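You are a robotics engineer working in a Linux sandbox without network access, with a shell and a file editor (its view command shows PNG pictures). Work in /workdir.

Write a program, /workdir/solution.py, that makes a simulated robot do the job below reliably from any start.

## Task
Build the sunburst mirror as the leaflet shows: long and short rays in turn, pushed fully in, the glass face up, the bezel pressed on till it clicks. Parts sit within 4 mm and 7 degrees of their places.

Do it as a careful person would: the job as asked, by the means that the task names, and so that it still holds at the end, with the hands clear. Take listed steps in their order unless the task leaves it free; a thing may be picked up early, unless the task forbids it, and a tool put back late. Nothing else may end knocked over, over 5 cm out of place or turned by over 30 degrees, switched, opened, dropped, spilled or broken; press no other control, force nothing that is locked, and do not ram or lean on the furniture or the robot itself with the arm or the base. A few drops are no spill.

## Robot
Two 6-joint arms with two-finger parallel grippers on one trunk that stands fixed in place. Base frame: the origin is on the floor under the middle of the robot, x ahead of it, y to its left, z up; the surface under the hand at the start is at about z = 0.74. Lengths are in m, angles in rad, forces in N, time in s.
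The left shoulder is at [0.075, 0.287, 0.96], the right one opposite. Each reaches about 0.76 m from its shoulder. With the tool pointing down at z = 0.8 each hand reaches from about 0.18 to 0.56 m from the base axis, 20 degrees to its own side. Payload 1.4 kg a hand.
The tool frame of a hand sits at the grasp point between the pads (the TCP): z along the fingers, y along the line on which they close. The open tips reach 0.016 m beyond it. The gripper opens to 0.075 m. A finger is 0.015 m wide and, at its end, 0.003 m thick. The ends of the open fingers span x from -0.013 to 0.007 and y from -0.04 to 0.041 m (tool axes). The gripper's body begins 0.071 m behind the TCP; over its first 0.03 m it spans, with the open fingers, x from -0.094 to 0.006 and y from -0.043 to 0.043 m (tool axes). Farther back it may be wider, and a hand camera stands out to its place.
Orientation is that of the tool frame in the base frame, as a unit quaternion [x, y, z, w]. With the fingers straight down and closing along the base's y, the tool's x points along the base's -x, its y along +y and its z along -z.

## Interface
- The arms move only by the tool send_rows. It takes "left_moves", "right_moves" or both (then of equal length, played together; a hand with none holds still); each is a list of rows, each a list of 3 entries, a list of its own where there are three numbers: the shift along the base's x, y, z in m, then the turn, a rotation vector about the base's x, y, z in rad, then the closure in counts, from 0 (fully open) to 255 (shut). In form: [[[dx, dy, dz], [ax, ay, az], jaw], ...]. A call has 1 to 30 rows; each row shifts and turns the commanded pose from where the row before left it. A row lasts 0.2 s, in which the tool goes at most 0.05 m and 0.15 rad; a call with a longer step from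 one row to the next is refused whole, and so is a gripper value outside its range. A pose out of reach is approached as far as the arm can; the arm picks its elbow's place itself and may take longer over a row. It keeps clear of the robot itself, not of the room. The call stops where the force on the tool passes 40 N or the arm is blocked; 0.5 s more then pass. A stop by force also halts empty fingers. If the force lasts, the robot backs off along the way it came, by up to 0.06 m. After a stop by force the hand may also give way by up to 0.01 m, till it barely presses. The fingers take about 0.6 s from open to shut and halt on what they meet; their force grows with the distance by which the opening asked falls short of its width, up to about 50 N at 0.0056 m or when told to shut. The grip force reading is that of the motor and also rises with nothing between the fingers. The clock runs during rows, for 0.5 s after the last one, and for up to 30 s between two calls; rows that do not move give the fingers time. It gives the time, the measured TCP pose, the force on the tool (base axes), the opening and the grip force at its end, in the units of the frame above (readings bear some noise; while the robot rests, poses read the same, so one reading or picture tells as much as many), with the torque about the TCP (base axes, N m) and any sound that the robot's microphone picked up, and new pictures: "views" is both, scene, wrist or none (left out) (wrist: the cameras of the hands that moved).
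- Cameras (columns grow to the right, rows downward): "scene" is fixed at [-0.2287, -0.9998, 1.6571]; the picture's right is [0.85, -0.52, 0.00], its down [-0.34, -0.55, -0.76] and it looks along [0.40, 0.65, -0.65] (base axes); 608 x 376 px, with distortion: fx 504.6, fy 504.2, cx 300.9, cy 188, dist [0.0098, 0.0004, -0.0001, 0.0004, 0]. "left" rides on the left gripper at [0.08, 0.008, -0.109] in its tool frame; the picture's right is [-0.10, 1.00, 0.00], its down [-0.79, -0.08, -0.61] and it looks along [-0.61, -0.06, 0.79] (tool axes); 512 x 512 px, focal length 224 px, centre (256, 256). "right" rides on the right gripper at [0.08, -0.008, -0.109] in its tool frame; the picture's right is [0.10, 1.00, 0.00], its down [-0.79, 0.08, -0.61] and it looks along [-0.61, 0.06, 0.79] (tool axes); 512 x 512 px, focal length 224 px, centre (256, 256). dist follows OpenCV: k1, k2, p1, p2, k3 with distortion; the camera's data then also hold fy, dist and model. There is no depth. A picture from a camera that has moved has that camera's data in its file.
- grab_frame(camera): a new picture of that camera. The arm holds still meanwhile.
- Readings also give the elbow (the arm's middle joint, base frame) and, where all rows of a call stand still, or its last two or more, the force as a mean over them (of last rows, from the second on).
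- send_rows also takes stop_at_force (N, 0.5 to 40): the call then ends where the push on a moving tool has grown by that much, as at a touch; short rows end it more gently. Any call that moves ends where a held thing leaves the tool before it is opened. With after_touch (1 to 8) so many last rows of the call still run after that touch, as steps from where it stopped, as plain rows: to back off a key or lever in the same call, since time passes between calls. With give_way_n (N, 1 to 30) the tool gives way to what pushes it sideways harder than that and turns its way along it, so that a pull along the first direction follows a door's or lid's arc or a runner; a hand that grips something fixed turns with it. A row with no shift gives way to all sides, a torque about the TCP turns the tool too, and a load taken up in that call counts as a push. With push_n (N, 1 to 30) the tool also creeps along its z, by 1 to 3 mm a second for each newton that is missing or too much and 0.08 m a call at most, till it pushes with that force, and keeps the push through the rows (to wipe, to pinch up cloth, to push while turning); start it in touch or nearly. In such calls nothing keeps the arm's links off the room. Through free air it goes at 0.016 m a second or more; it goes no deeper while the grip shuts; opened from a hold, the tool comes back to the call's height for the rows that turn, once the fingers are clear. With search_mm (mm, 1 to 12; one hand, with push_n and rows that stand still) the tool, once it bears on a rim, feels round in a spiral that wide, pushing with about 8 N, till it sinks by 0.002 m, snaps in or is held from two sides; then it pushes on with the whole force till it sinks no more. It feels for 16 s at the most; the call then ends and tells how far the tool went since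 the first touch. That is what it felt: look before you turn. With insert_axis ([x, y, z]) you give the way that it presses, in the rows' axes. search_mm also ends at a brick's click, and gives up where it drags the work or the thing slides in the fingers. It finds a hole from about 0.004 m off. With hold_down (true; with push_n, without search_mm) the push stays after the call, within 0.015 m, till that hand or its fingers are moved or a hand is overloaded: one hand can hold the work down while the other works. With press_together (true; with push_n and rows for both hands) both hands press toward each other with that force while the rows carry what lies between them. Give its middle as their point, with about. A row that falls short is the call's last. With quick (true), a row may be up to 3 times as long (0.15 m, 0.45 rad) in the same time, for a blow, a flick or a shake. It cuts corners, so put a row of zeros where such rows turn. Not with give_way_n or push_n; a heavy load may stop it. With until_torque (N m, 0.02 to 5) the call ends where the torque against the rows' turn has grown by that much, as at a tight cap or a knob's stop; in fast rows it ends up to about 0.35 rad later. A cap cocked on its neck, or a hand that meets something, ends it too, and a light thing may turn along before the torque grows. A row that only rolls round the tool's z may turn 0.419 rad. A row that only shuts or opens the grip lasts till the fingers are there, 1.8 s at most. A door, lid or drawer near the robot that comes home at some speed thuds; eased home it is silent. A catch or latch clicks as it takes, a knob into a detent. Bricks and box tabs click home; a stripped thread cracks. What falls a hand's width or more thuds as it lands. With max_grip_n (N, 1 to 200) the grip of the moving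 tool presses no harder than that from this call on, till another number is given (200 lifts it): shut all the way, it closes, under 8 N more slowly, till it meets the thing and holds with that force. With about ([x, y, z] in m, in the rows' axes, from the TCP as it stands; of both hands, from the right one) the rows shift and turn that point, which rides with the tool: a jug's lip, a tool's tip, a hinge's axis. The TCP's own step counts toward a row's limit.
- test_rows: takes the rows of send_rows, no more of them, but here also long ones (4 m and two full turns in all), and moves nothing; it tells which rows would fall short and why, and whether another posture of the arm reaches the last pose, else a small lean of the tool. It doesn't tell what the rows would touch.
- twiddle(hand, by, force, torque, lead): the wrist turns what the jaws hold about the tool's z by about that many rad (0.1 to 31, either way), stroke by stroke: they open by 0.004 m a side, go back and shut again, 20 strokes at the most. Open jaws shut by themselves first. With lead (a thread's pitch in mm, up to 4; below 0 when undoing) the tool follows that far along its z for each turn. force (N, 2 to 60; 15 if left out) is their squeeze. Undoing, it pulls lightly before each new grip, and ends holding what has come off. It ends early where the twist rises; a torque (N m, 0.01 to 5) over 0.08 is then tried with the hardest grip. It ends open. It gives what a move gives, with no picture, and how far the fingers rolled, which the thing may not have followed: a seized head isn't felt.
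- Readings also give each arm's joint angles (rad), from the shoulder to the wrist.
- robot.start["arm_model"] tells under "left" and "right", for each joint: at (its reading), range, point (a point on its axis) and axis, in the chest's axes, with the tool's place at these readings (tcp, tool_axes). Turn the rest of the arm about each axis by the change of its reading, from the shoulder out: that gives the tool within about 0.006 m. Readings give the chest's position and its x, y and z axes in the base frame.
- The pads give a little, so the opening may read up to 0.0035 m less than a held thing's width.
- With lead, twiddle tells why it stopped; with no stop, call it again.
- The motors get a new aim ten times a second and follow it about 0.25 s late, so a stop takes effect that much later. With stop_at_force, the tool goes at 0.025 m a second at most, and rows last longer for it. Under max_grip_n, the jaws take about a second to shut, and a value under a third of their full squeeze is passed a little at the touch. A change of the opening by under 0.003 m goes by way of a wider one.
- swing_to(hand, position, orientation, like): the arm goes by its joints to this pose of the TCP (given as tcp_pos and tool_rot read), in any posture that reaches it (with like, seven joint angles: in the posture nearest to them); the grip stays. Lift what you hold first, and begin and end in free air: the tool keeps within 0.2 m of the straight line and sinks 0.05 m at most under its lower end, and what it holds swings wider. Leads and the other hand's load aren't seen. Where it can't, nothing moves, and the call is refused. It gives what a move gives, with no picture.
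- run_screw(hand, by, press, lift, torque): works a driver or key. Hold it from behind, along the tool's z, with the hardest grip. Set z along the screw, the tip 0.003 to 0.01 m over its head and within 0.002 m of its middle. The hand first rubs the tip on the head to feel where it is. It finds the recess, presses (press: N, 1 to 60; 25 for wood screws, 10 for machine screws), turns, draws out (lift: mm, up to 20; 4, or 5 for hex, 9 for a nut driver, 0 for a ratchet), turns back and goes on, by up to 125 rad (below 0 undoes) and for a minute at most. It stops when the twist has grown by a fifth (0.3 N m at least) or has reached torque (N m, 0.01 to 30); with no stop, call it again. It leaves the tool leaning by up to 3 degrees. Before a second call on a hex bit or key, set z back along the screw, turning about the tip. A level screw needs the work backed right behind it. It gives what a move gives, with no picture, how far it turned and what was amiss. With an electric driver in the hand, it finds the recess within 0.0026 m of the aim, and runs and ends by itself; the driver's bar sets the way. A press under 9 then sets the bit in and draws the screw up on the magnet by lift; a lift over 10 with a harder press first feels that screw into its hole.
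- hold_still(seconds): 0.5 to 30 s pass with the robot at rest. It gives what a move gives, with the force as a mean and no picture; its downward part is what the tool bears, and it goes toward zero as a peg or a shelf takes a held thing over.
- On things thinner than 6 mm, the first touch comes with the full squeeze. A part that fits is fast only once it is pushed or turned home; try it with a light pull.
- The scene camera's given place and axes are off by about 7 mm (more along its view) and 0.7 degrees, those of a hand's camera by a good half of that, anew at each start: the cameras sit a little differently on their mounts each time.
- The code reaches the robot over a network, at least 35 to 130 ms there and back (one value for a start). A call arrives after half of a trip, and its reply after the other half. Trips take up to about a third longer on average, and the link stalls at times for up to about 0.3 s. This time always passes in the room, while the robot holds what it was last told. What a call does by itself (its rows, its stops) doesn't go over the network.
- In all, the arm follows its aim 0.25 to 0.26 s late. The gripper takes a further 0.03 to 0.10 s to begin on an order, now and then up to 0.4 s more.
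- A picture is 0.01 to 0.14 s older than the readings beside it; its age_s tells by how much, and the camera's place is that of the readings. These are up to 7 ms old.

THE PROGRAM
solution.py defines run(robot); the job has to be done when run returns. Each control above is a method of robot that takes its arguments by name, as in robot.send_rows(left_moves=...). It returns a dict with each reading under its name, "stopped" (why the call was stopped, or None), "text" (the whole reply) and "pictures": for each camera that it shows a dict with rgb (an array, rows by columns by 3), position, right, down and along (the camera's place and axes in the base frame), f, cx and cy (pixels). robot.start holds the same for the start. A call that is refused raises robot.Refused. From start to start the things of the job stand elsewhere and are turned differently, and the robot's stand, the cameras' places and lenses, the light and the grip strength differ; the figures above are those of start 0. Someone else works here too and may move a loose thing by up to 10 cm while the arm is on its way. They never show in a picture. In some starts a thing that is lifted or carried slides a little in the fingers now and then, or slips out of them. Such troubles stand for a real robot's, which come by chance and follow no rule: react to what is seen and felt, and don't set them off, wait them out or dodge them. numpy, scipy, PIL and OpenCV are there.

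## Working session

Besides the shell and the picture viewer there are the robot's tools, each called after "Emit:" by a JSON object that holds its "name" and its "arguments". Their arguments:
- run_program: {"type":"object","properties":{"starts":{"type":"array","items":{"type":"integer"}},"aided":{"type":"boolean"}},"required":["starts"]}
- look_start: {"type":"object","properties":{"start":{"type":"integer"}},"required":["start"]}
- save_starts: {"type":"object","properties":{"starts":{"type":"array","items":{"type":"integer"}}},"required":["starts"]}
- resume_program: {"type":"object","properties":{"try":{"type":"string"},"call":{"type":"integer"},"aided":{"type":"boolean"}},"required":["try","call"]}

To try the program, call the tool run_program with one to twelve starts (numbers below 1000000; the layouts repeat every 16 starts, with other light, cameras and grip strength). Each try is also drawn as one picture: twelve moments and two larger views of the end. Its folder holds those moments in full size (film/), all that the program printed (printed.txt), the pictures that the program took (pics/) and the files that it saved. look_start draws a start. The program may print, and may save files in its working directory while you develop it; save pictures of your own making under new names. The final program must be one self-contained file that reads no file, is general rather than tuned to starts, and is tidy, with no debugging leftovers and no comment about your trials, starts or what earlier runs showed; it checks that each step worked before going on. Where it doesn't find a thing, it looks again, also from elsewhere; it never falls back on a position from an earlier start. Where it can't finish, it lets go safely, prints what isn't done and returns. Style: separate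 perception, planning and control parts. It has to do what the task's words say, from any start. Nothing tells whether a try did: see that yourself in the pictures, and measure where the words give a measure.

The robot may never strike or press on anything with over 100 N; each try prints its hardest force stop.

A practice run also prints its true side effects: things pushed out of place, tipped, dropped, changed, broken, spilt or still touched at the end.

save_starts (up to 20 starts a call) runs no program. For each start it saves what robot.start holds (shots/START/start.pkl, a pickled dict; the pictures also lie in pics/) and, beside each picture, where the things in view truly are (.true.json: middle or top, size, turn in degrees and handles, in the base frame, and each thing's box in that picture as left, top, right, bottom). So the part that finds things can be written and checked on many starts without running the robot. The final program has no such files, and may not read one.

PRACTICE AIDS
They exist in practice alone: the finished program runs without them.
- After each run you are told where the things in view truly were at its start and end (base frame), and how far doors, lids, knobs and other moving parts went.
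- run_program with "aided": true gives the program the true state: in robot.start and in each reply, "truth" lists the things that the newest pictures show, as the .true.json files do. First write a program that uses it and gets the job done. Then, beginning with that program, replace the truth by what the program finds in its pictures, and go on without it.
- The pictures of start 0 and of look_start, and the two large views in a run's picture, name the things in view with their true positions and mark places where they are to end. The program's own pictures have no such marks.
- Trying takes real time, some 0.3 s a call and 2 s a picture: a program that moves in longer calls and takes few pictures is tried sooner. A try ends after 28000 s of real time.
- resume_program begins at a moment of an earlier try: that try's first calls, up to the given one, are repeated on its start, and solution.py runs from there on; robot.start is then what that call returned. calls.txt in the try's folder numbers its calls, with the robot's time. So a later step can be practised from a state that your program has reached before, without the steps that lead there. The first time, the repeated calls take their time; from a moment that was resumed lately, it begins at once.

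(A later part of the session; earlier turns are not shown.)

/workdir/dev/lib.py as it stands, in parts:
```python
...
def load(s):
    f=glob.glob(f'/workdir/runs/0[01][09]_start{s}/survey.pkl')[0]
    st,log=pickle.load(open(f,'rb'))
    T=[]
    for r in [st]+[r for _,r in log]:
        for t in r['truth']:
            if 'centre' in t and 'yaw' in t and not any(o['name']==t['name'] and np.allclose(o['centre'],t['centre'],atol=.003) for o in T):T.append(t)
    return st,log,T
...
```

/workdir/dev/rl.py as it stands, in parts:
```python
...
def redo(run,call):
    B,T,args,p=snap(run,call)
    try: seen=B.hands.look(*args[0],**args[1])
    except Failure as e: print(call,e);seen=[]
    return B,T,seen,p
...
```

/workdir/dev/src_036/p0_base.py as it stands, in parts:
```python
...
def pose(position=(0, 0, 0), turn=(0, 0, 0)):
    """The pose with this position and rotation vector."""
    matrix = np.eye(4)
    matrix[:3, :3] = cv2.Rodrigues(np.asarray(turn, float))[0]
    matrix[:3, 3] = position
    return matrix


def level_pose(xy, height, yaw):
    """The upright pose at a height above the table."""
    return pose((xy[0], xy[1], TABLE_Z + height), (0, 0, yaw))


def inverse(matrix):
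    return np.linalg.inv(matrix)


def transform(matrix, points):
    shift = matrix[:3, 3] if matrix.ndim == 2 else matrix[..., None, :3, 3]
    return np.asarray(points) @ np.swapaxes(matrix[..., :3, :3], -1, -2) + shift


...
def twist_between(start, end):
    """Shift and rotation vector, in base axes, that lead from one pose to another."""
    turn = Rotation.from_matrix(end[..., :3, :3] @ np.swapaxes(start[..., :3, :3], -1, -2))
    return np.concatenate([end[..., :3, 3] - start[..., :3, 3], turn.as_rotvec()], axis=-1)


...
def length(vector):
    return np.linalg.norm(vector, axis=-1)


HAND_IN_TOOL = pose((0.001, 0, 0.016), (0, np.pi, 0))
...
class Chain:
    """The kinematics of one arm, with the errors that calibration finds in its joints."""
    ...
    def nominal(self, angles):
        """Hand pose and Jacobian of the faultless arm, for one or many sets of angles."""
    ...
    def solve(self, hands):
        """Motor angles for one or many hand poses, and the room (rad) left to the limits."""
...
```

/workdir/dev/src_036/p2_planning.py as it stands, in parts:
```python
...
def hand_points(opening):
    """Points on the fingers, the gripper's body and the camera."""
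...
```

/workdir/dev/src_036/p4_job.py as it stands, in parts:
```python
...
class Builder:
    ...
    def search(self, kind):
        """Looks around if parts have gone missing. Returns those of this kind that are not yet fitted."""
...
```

View /workdir/dev/m.jpg

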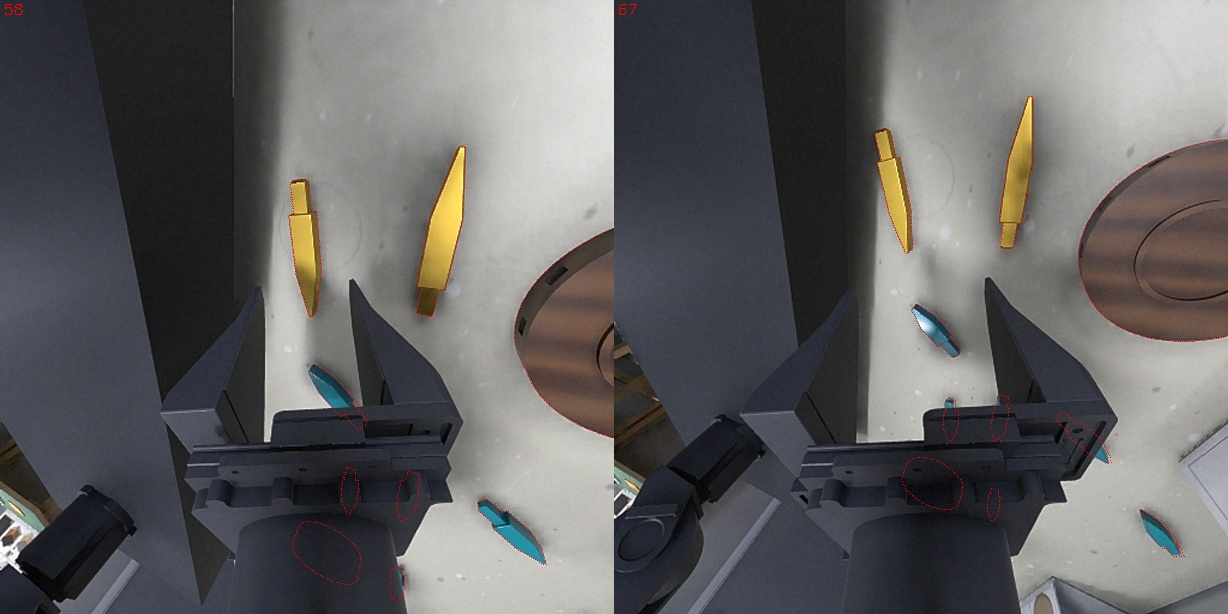

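```bash
cd /workdir/dev; cat > tp.py <<'E'
from rl import *
obs={'top':[(58,(81,0)),(58,(165,400)),(67,(750-614,0)),(67,(798-614,340))],'bot':[(58,(233,5)),(58,(234,280)),(67,(847-614,5)),(67,(845-614,280))]}
for k,o in obs.items():
    A_=[];b=[]
    for n,px_ in o:
        B,T,seen,p=redo('036_start73',n);v=B.hands.view;d=v.camera[:3,:3]@np.r_[(np.array(px_)/1.2-v.middle)/v.focal,1];e=v.camera[:3,3]
        nrm=np.array([d[2],-d[0]]);nrm/=length(nrm);A_.append(nrm);b.append(nrm@e[::2]);print(n,e,d[0]/d[2])
    print(k,np.linalg.lstsq(np.array(A_),np.array(b),rcond=None)[:2])
E
python3 tp.py; grep -l "test_rows" /workdir/runs/*/calls.txt | head
```

```text
58 [0.25 0.04 0.93] 1.3695899333507018
58 [0.25 0.04 0.93] 1.2884147462050375
67 [0.27 0.02 0.98] 1.0225365894935892
67 [0.27 0.02 0.98] 0.9984691456231007
top (array([0.16, 0.86]), array([0.]))
58 [0.25 0.04 0.93] 0.7048115784258759
58 [0.25 0.04 0.93] 0.688113932761761
67 [0.27 0.02 0.98] 0.6541029483634593
67 [0.27 0.02 0.98] 0.663193245059448
bot (array([0.15, 0.79]), array([0.]))
/workdir/runs/003_start0/calls.txt
```

```bash
cd /workdir; cat src/p0_base.py src/p1_perception.py src/p2_planning.py > solution.py; cat >> solution.py <<'E'

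def run(robot):
    import pickle
    ch=Chain(robot.start,'left'); t0=ch.nominal(ch.zero)[0]@inverse(HAND_IN_TOOL); out=[]
    for y in (0.0,0.1,0.33,0.45,0.5):
      for yaw in (-120,-90,-45,0,45,90,135):
        for roll,pitch in ((0,0),(20,0),(-20,0),(0,24),(0,-24)):
            h=level_pose((0.29,y),0.003,np.radians(yaw))@pose(turn=(np.radians(roll),0,0))@pose(turn=(0,np.radians(pitch),0))
            if ch.solve(h)[1]<0 or ch.solve(pose((-.08,0,0))@h)[1]<0 or h[0,2]<-.1: continue
            tw=twist_between(t0,h@inverse(HAND_IN_TOOL))
            rows=[[tw[:3].tolist(),tw[3:].tolist(),153]]+[[[-0.005,0,0],[0,0,0],153]]*28
            try: r=robot.test_rows(left_moves=rows)
            except robot.Refused as e: r={'text':str(e)}
            out.append((y,yaw,roll,pitch,h,{k:v for k,v in r.items() if k!='pictures'}))
    pickle.dump(out,open('probe.pkl','wb')); print(len(out),out[0][5])
E
```

```text
(no output)
```

Emit:
{"name": "run_program", "arguments": {"starts": [9], "aided": true}}

```text
start 9: the program ran to its end; ended at 12 s after 87 calls; force stops 0; side effects: none; picture: runs/037_start9/film.png
truly, at the start (base frame, m): mirror hub middle [0.397, -0.019, 0.752], turned 14.0 degrees; long gold ray middle [0.276, 0.002, 0.746], turned 98.0 degrees; short teal ray middle [0.376, -0.425, 0.746], turned -76.0 degrees; long gold ray middle [0.193, -0.026, 0.746], turned -76.0 degrees; short teal ray middle [0.24, -0.15, 0.746], turned 143.0 degrees; long gold ray middle [0.199, 0.335, 0.746], turned 27.0 degrees; short teal ray middle [0.28, -0.28, 0.746], turned -79.0 degrees; long gold ray middle [0.432, 0.451, 0.746], turned 33.0 degrees; short teal ray middle [0.397, -0.191, 0.746], turned -27.0 degrees; long gold ray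 middle [0.26, 0.145, 0.746], turned -5.0 degrees; short teal ray middle [0.546, -0.328, 0.746], turned 144.0 degrees; long gold ray middle [0.422, 0.204, 0.746], turned 124.0 degrees; short teal ray middle [0.333, -0.244, 0.746], turned -82.0 degrees; round mirror middle [0.333, 0.261, 0.747], turned -172.0 degrees; gold bezel middle [0.281, -0.436, 0.752], turned -118.0 degrees; leaflet middle [0.559, -0.005, 0.887], turned -92.0 degrees
truly, at the end (base frame, m): mirror hub middle [0.397, -0.019, 0.752], turned 14.0 degrees; long gold ray middle [0.276, 0.002, 0.746], turned 98.0 degrees; short teal ray middle [0.376, -0.425, 0.746], turned -76.0 degrees; long gold ray middle [0.193, -0.026, 0.746], turned -76.0 degrees; short teal ray middle [0.24, -0.15, 0.746], turned 143.0 degrees; long gold ray middle [0.199, 0.335, 0.746], turned 27.0 degrees; short teal ray middle [0.28, -0.28, 0.746], turned -79.0 degrees; long gold ray middle [0.432, 0.451, 0.746], turned 33.0 degrees; short teal ray middle [0.397, -0.191, 0.746], turned -27.0 degrees; long gold ray middle [0.26, 0.145, 0.746], turned -5.0 degrees; short teal ray middle [0.546, -0.328, 0.746], turned 144.0 degrees; long gold ray middle [0.422, 0.204, 0.746], turned 124.0 degrees; short teal ray middle [0.333, -0.244, 0.746], turned -82.0 degrees; round mirror middle [0.333, 0.261, 0.747], turned -172.0 degrees; gold bezel middle [0.281, -0.436, 0.752], turned -118.0 degrees; leaflet middle [0.559, -0.005, 0.887], turned -92.0 degrees
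 18, 19, 20, 21, 22, 23, 24, 25, 26, 27, 28, 29 (row 7: the arm would meet the robot's body; short by 0.005 m and 0.0 rad; no clear posture reaches the last pose from here)", 'truth': [{'name': 'mirror hub', 'centre': [0.397, -0.019, 0.752], 'size': [0.128, 0.128, 0.025], 'yaw': 14.0, 'tilt': 0, 'foot_top_z': [0.74, 0.765]}, {'name': 'long gold ray', 'centre': [0.276, 0.002, 0.746], 'size': [0.099, 0.017, 0.012], 'yaw': 98.0, 'tilt': 0, 'foot_top_z': [0.74, 0.752]}, {'name': 'short teal ray', 'centre': [0.376, -0.425, 0.746], 'size': [0.071, 0.017, 0.012], 'yaw': -76.0, 'tilt': 0, 'foot_top_z': [0.74, 0.752]}, {'name': 'long gold ray', 'centre': [0.193, -0.026, 0.746], 'size': [0.099, 0.017, 0.012], 'yaw': -76.0, 'tilt': 0, 'foot_top_z': [0.74, 0.752]}, {'name': 'short teal ray', 'centre': [0.24, -0.15, 0.746], 'size': [0.071, 0.017, 0.012], 'yaw': 143.0, 'tilt': 0, 'foot_top_z': [0.74, 0.752]}, {'name': 'long gold ray', 'centre': [0.199, 0.335, 0.746], 'size': [0.099, 0.017, 0.012], 'yaw': 27.0, 'tilt': 0, 'foot_top_z': [0.74, 0.752]}, {'name': 'short teal ray', 'centre': [0.28, -0.28, 0.746], 'size': [0.071, 0.017, 0.012], 'yaw': -79.0, 'tilt': 0, 'foot_top_z': [0.74, 0.752]}, {'name': 'long gold ray', 'centre': [0.432, 0.451, 0.746], 'size': [0.099, 0.017, 0.012], 'yaw': 33.0, 'tilt': 0, 'foot_top_z': [0.74, 0.752]}, {'name': 'short teal ray', 'centre': [0.397, -0.191, 0.746], 'size': [0.071, 0.017, 0.012], 'yaw': -27.0, 'tilt': 0, 'foot_top_z': [0.74, 0.752]}, {'name': 'long gold ray', 'centre': [0.26, 0.145, 0.746], 'size': [0.099, 0.017, 0.012], 'yaw': -5.0, 'tilt': 0, 'foot_top_z': [0.74, 0.752]}, {'name': 'short teal ray', 'centre': [0.546, -0.328, 0.746], 'size': [0.071, 0.017, 0.012], 'yaw': 144.0, 'tilt': 0, 'foot_top_z': [0.74, 0.752]}, {'name': 'long gold ray',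 'centre': [0.422, 0.204, 0.746], 'size': [0.099, 0.017, 0.012], 'yaw': 124.0, 'tilt': 0, 'foot_top_z': [0.74, 0.752]}, {'name': 'short teal ray', 'centre': [0.333, -0.244, 0.746], 'size': [0.071, 0.017, 0.012], 'yaw': -82.0, 'tilt': 0, 'foot_top_z': [0.74, 0.752]}, {'name': 'round mirror', 'centre': [0.333, 0.261, 0.747], 'size': [0.058, 0.058, 0.014], 'yaw': -172.0, 'tilt': 0, 'foot_top_z': [0.74, 0.754]}, {'name': 'gold bezel', 'centre': [0.281, -0.436, 0.752], 'size': [0.094, 0.094, 0.025], 'yaw': -118.0, 'tilt': 0, 'foot_top_z': [0.74, 0.765]}, {'name': 'leaflet', 'centre': [0.559, -0.005, 0.887], 'size': [0.42, 0.121, 0.295], 'yaw': -92.0, 'tilt': 0, 'foot_top_z': [0.74, 1.035]}]}
```

```bash
cd /workdir/dev; cat > tp2.py <<'E'
exec(open('lib.py').read())
import re
O=pickle.load(open('../runs/037_start9/probe.pkl','rb'))
print({k:v for k,v in O[0][5].items() if k not in('truth','text')})
for y,yaw,roll,pitch,h,r in O:
    m=re.search(r"\(row (\d+): ([^;]*); short by ([\d.]+)",r['text'])
    if not m: print(y,yaw,roll,pitch,'ok',r['text'][:60]);continue
    n=int(m[1]);x=.29-.005*(n-1)+float(m[3]);hh=pose((x-.29,0,0))@h;P=transform(hh,hand_points(.03));d=(P[:,::2]-(.16,.875)).max(1)
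    print(y,yaw,roll,pitch,'row',n,'x%.3f'%x,m[2][-22:],'| model %.0f'%(d.min()*1e3),hand_points(.03)[d.argmin()] if 'body' in m[2] else '')
E
python3 tp2.py
```

```text
{'stopped': None, 'left hand would fall short': "row 7, 8, 9, 10, 11, 12, 13, 14, 15, 16, 17, 18, 19, 20, 21, 22, 23, 24, 25, 26, 27, 28, 29 (row 7: the arm would meet the robot's body; short by 0.005 m and 0.0 rad; no clear posture reaches the last pose from here)"}
0.0 -120 0 0 row 7 x0.265  meet the robot's body | model 21 [ 0.09 -0.04  0.09]
0.0 -120 -20 0 row 12 x0.240  meet the robot's body | model 24 [ 0.09 -0.04  0.09]
0.0 -120 0 -24 row 11 x0.247  meet the robot's body | model 25 [ 0.09 -0.04  0.09]
0.0 -90 0 0 row 15 x0.227  meet the robot's body | model 24 [-0.01 -0.04  0.09]
0.0 -90 -20 0 row 20 x0.200  meet the robot's body | model 23 [-0.01 -0.02  0.  ]
0.0 -90 0 24 row 15 x0.227  meet the robot's body | model 24 [-0.01 -0.04  0.09]
0.0 -90 0 -24 row 15 x0.227  meet the robot's body | model 24 [-0.01 -0.04  0.16]
0.0 -45 0 0 row 18 x0.212  meet the robot's body | model -27 [-0.1  -0.03  0.1 ]
0.0 -45 -20 0 row 21 x0.198  meet the robot's body | model -23 [-0.1  -0.03  0.1 ]
0.0 0 0 0 row 26 x0.170  meet the robot's body | model -27 [-0.1  -0.03  0.1 ]
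0.0 0 20 0 row 9 x0.253  meet the robot's body | model -7 [-0.1  -0.03  0.1 ]
0.0 0 -20 0 row 9 x0.254  meet the robot's body | model -6 [-0.1  -0.03  0.1 ]
0.0 0 0 24 ok every row is in reach
0.0 45 0 0 row 18 x0.211  meet the robot's body | model -27 [-0.1   0.03  0.1 ]
0.0 45 20 0 row 21 x0.198  meet the robot's body | model -23 [-0.1   0.03  0.1 ]
0.0 45 0 24 row 22 x0.192  meet the robot's body | model 2 [-0.06  0.03  0.1 ]
0.1 -120 0 0 row 7 x0.265  meet the robot's body | model 21 [ 0.09 -0.04  0.09]
0.1 -120 -20 0 row 12 x0.240  meet the robot's body | model 24 [ 0.09 -0.04  0.09]
0.1 -120 0 -24 row 11 x0.247  meet the robot's body | model 25 [ 0.09 -0.04  0.09]
0.1 -90 0 0 row 15 x0.227  meet the robot's body | model 24 [-0.01 -0.04  0.09]
0.1 -90 -20 0 row 20 x0.200  meet the robot's body | model 23 [-0.01 -0.02  0.  ]
0.1 -90 0 24 row 15 x0.227  meet the robot's body | model 24 [-0.01 -0.04  0.09]
0.1 -90 0 -24 row 15 x0.227  meet the robot's body | model 24 [-0.01 -0.04  0.16]
0.1 -45 0 0 row 18 x0.212  meet the robot's body | model -27 [-0.1  -0.03  0.1 ]
0.1 -45 -20 0 row 21 x0.198  meet the robot's body | model -23 [-0.1  -0.03  0.1 ]
0.1 -45 0 24 row 22 x0.192  meet the robot's body | model 2 [-0.06 -0.03  0.1 ]
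0.1 0 0 0 row 26 x0.170  meet the robot's body | model -27 [-0.1  -0.03  0.1 ]
0.1 0 20 0 row 9 x0.253  meet the robot's body | model -7 [-0.1  -0.03  0.1 ]
0.1 0 -20 0 row 9 x0.254  meet the robot's body | model -6 [-0.1  -0.03  0.1 ]
0.1 0 0 24 ok every row is in reach
0.1 45 0 0 row 18 x0.211  meet the robot's body | model -27 [-0.1   0.03  0.1 ]
0.1 45 20 0 row 21 x0.198  meet the robot's body | model -23 [-0.1   0.03  0.1 ]
0.1 45 0 24 row 22 x0.192  meet the robot's body | model 2 [-0.06  0.03  0.1 ]
0.33 -120 -20 0 row 12 x0.240  meet the robot's body | model 24 [ 0.09 -0.04  0.09]
0.33 -90 0 0 row 15 x0.227  meet the robot's body | model 24 [-0.01 -0.04  0.09]
0.33 -90 -20 0 row 20 x0.200  meet the robot's body | model 23 [-0.01 -0.02  0.  ]
0.33 -90 0 24 row 15 x0.227  meet the robot's body | model 24 [-0.01 -0.04  0.09]
0.33 -45 0 0 row 18 x0.213  meet the robot's body | model -27 [-0.1  -0.03  0.1 ]
0.33 -45 -20 0 row 21 x0.198  meet the robot's body | model -23 [-0.1  -0.03  0.1 ]
0.33 -45 0 24 row 22 x0.192  meet the robot's body | model 2 [-0.06 -0.03  0.1 ]
0.33 0 0 0 row 19 x0.204  meet the robot's body | model -27 [-0.1  -0.03  0.1 ]
0.33 0 20 0 row 10 x0.253  meet the robot's body | model -7 [-0.1  -0.03  0.1 ]
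0.33 0 -20 0 row 9 x0.253  meet the robot's body | model -7 [-0.1  -0.03  0.1 ]
0.33 0 0 24 ok every row is in reach
0.33 45 0 0 row 18 x0.211  meet the robot's body | model -27 [-0.1   0.03  0.1 ]
0.33 45 20 0 row 21 x0.198  meet the robot's body | model -23 [-0.1   0.03  0.1 ]
0.33 45 0 24 row 22 x0.192  meet the robot's body | model 2 [-0.06  0.03  0.1 ]
0.33 90 0 0 row 15 x0.227  meet the robot's body | model 24 [-0.01  0.04  0.09]
0.33 90 20 0 row 20 x0.200  meet the robot's body | model 23 [-0.01  0.02  0.  ]
0.33 90 0 24 row 15 x0.227  meet the robot's body | model 24 [-0.01  0.04  0.09]
0.33 90 0 -24 row 15 x0.227  meet the robot's body | model 24 [-0.01  0.04  0.16]
0.33 135 20 0 row 9 x0.255  meet the robot's body | model 21 [0.09 0.04 0.09]
0.45 -90 0 24 row 15 x0.227  meet the robot's body | model 24 [-0.01 -0.04  0.09]
0.45 -45 0 0 row 18 x0.213  meet the robot's body | model -27 [-0.1  -0.03  0.1 ]
0.45 -45 -20 0 row 21 x0.193  meet the robot's body | model -23 [-0.1  -0.03  0.1 ]
0.45 -45 0 24 row 22 x0.192  meet the robot's body | model 2 [-0.06 -0.03  0.1 ]
0.45 0 0 0 row 26 x0.170  meet the robot's body | model -27 [-0.1  -0.03  0.1 ]
0.45 0 20 0 row 10 x0.253  meet the robot's body | model -7 [-0.1  -0.03  0.1 ]
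0.45 0 -20 0 row 26 x0.170  meet the robot's body | model -44 [-0.1   0.03  0.1 ]
0.45 0 0 24 ok every row is in reach
0.45 45 0 0 row 27 x0.163  meet the robot's body | model -32 [-0.01  0.04  0.09]
0.45 45 20 0 row 21 x0.198  meet the robot's body | model -23 [-0.1   0.03  0.1 ]
0.45 45 0 24 ok every row is in reach
0.45 90 0 0 ok every row is in reach
0.45 90 20 0 ok every row is in reach
0.45 90 0 24 ok every row is in reach
0.45 90 0 -24 row 15 x0.227  meet the robot's body | model 24 [-0.01  0.04  0.16]
0.45 135 0 0 row 13 x0.235  meet the robot's body | model -22 [0.09 0.04 0.09]
0.45 135 20 0 row 21 x0.195  meet the robot's body | model -36 [0.09 0.04 0.09]
0.45 135 0 -24 row 13 x0.235  meet the robot's body | model 9 [0.09 0.04 0.09]
0.5 -45 0 0 row 23 x0.185  meet the robot's body | model -27 [-0.1  -0.03  0.1 ]
0.5 -45 -20 0 ok every row is in reach
0.5 -45 0 24 row 23 x0.185  meet the robot's body | model -5 [-0.06 -0.03  0.1 ]
0.5 0 0 0 ok every row is in reach
0.5 0 20 0 row 26 x0.171  meet the robot's body | model -44 [-0.1  -0.03  0.1 ]
0.5 0 -20 0 ok every row is in reach
0.5 0 0 24 ok every row is in reach
0.5 45 0 0 ok every row is in reach
0.5 45 20 0 row 21 x0.197  meet the robot's body | model -23 [-0.1   0.03  0.1 ]
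0.5 45 0 24 ok every row is in reach
0.5 90 0 0 ok every row is in reach
0.5 90 20 0 ok every row is in reach
0.5 90 0 24 ok every row is in reach
0.5 90 0 -24 row 23 x0.186  meet the robot's body | model -17 [-0.01  0.04  0.09]
0.5 135 0 0 ok every row is in reach
0.5 135 20 0 ok every row is in reach
0.5 135 0 -24 row 23 x0.185  meet the robot's body | model -14 [0.09 0.04 0.09]
```

```bash
cd /workdir; grep -n "= False" runs/036_start77/log.txt | awk '{print $2}' | paste -sd' '; W=170 dev/l 036 77:596:622 77:640:700 | sed 's/hubmove[^ ]* [^ ]* err[^ ]* [^ ]* //; s/ n[0-9] / /; s/slid\[[^]]*\]//'
```

```text
410 515 532 554 571 671 732 742
== 77
596 look r z5.7 off(-1.8 -0.2 0.1) w16.0 sup0.67  end[-19.7 0.3 -0.0][-0.2 -0.7 -0.5] gap1.3/T0.3 heldz11.4/T11 
596 push_in 3 0.001
598 look r z5.8 off(-2.5 -0.2 0.1) w16.0 sup0.66  end[-19.7 0.2 0.1][-0.1 -0.7 -0.5] gap1.3/T0.3 heldz11.5/T12 ti
598 = True
599 fit_ray short
599 slide_hub -1.080 right
599 take hub@[382 43]/-150 right c0.2 [0 0 19][-60 0 0] ->[410 0]/148
603 look r z74.6 off(-1.4 -0.0 -0.1) w74.8 hubmove[2.3 -0.1]/-0.0 err[7 -5]/-0.2
605 trim x1 [-2.7 1.4 -1.6] [1.7 1.2 -0.9]
607 FAILURE the hub is not in the fingers as it should be w=0.0
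607 let_go
611 look r z114.9 off(-0.9 0.0 -0.0) w75.0 hubmove[0.6 0.4]/-0.0 err[7 -4]/-1.2
611 fit_ray short
611 slide_hub -1.079 right
611 take hub@[385 44]/-150 right c0.4 [0 0 19][-90 0 0] ->[410 0]/148
613 look r z69.1 off(-1.3 0.1 -0.3) w75.0 hubmove[-0.6 0.0]/0.3 err[6 -4]/-0.9
616 trim x2 [-1.9 -1.7 3.9] [0.4 0.7 -0.2]
618 FAILURE the hub is not in the fingers as it should be w=0.0
618 let_go
622 look r z111.1 off(-1.7 0.0 -0.2) w75.0 hubmove[15.3 5.5]/-1.1 err[7 -6]/-1.0
622 fit_ray short
622 slide_hub -1.065 right
622 take hub@[399 49]/-151 right c0.9 [0 0 19][-135 0 -12] ->[410 0]/148
== 77
640 carry_over [460 -79 746][-62 0 0]
643 look r z50.1 off(0.0 0.0 -0.0) w16.0 sup0.90  heldz52.0/T52 tilt2
643 lay_in_lane short@[464 -89]/-62 5
643 set_down [460 -79 746][-62 0 0]
646 grip_level short@[468 -93]/-61
650 look r z53.8 off(-2.4 -0.1 -0.1) w50.1 hubmove[-3.8 -0.6]/-0.1 err[5 -6]/-0.6
651 trim x0 [-0.0 0.8 1.5] [0.9 0.4 -0.2]
654 look r z-0.1 off(-1.5 -0.1 0.0) w16.0 sup0.93  end[17.5 1.8 -3.6][-0.1 1.9 0.4] gap38.5/T39.3 heldz6.1/T6
654 enter_socket short@[467 -96]/-61 5 -0.001
656 look r z0.5 off(-3.0 -0.1 0.0) w16.0 sup0.87  end[4.6 3.8 -5.3][0.0 -1.3 0.2] gap25.6/T25.6 heldz6.5/T6 tilt1
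659 trim x3 [-0.1 1.1 -1.9] [1.7 0.1 -0.1]
660 look r z6.6 off(-2.8 -0.1 0.0) w16.0 sup0.84  end[3.7 -0.3 1.2][-1.7 -0.7 0.1] gap24.7/T25.3 heldz12.6/T13 
663 trim x3 [0.1 1.0 -0.2] [2.0 1.7 -0.4]
664 look r z6.5 off(-2.0 -0.1 0.0) w16.0 sup0.84  end[5.0 -0.1 0.1][-2.0 -2.2 0.3] gap26.0/T26.6 heldz12.5/T13 ti
667 trim x3 [-1.1 -0.9 -3.9] [1.7 -0.1 -0.3]
669 look r z9.1 off(-2.7 -0.1 0.0) w16.0 sup0.84  end[0.2 0.3 2.8][-2.0 -2.2 1.1] gap21.2/T20.4 heldz15.1/T15 til
671 look r z11.3 off(-2.2 -0.1 0.0) w16.0 sup0.84  end[0.3 0.3 4.8][-1.9 -2.5 1.7] gap21.2/T20.9 heldz17.3/T17 ti
671 = False
671 enter_socket short@[453 -71]/-59 5 -0.002
673 look r z1.0 off(-3.0 -0.1 0.0) w16.0 sup0.83  end[2.8 -3.9 -4.2][-0.8 -0.5 -0.4] gap23.8/T23.0 heldz7.1/T7 ti
675 trim x2 [-1.8 -0.9 -0.1] [0.4 1.0 0.5]
676 look r z5.3 off(-1.8 -0.1 0.1) w16.0 sup0.82  end[6.2 0.9 -0.7][-0.5 -1.5 -0.3] gap27.2/T26.8 heldz11.3/T11 
676 trim x0 [-2.2 -0.9 -0.8] [0.5 1.0 0.3]
678 look r z5.4 off(-2.5 -0.1 0.1) w16.0 sup0.82  end[-1.4 -0.8 -0.6][-0.6 -1.7 1.0] gap19.6/T19.1 heldz11.4/T11 
680 look r z6.8 off(-4.8 -0.1 0.1) w16.0 sup0.79  end[-12.2 -0.3 2.0][-0.5 0.2 1.3] gap8.7/T9.3 heldz12.9/T15 tilt
680 = True
680 push_home short@[448 -60]/-59 5
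680 push_in 5 0
682 look r z5.4 off(-3.6 -0.1 0.1) w16.0 sup0.83  end[-20.6 0.1 -0.0][-0.9 -0.8 -0.1] gap0.4/T-0.2 heldz11.5/T12
682 = True
683 fit_ray short
683 slide_hub -1.067 right
683 take hub@[404 17]/149 right c0.3 [0 0 19][-150 0 0] ->[410 0]/88
686 look r z77.3 off(-0.8 0.1 -0.1) w74.5 hubmove[0.3 0.0]/-0.1 err[5 -4]/-1.0
689 trim x2 [-1.7 -0.9 1.0] [-0.1 0.2 -0.0]
695 look r z55.7 off(-1.5 -0.0 0.0) w75.0 hubmove[1.1 1.7]/0.4 err[5 -5]/-0.1
695 take short@[562 -176]/-118 right c1.0 [18 0 -3][180 0 -24] ->[460 -84]/-61
697 look r z61.3 off(0.6 -0.1 -0.2) w50.1 hubmove[-1.0 -1.2]/0.1 err[4 -6]/-0.0
699 trim x1 [1.5 -0.3 2.4] [1.2 1.0 0.4]
```

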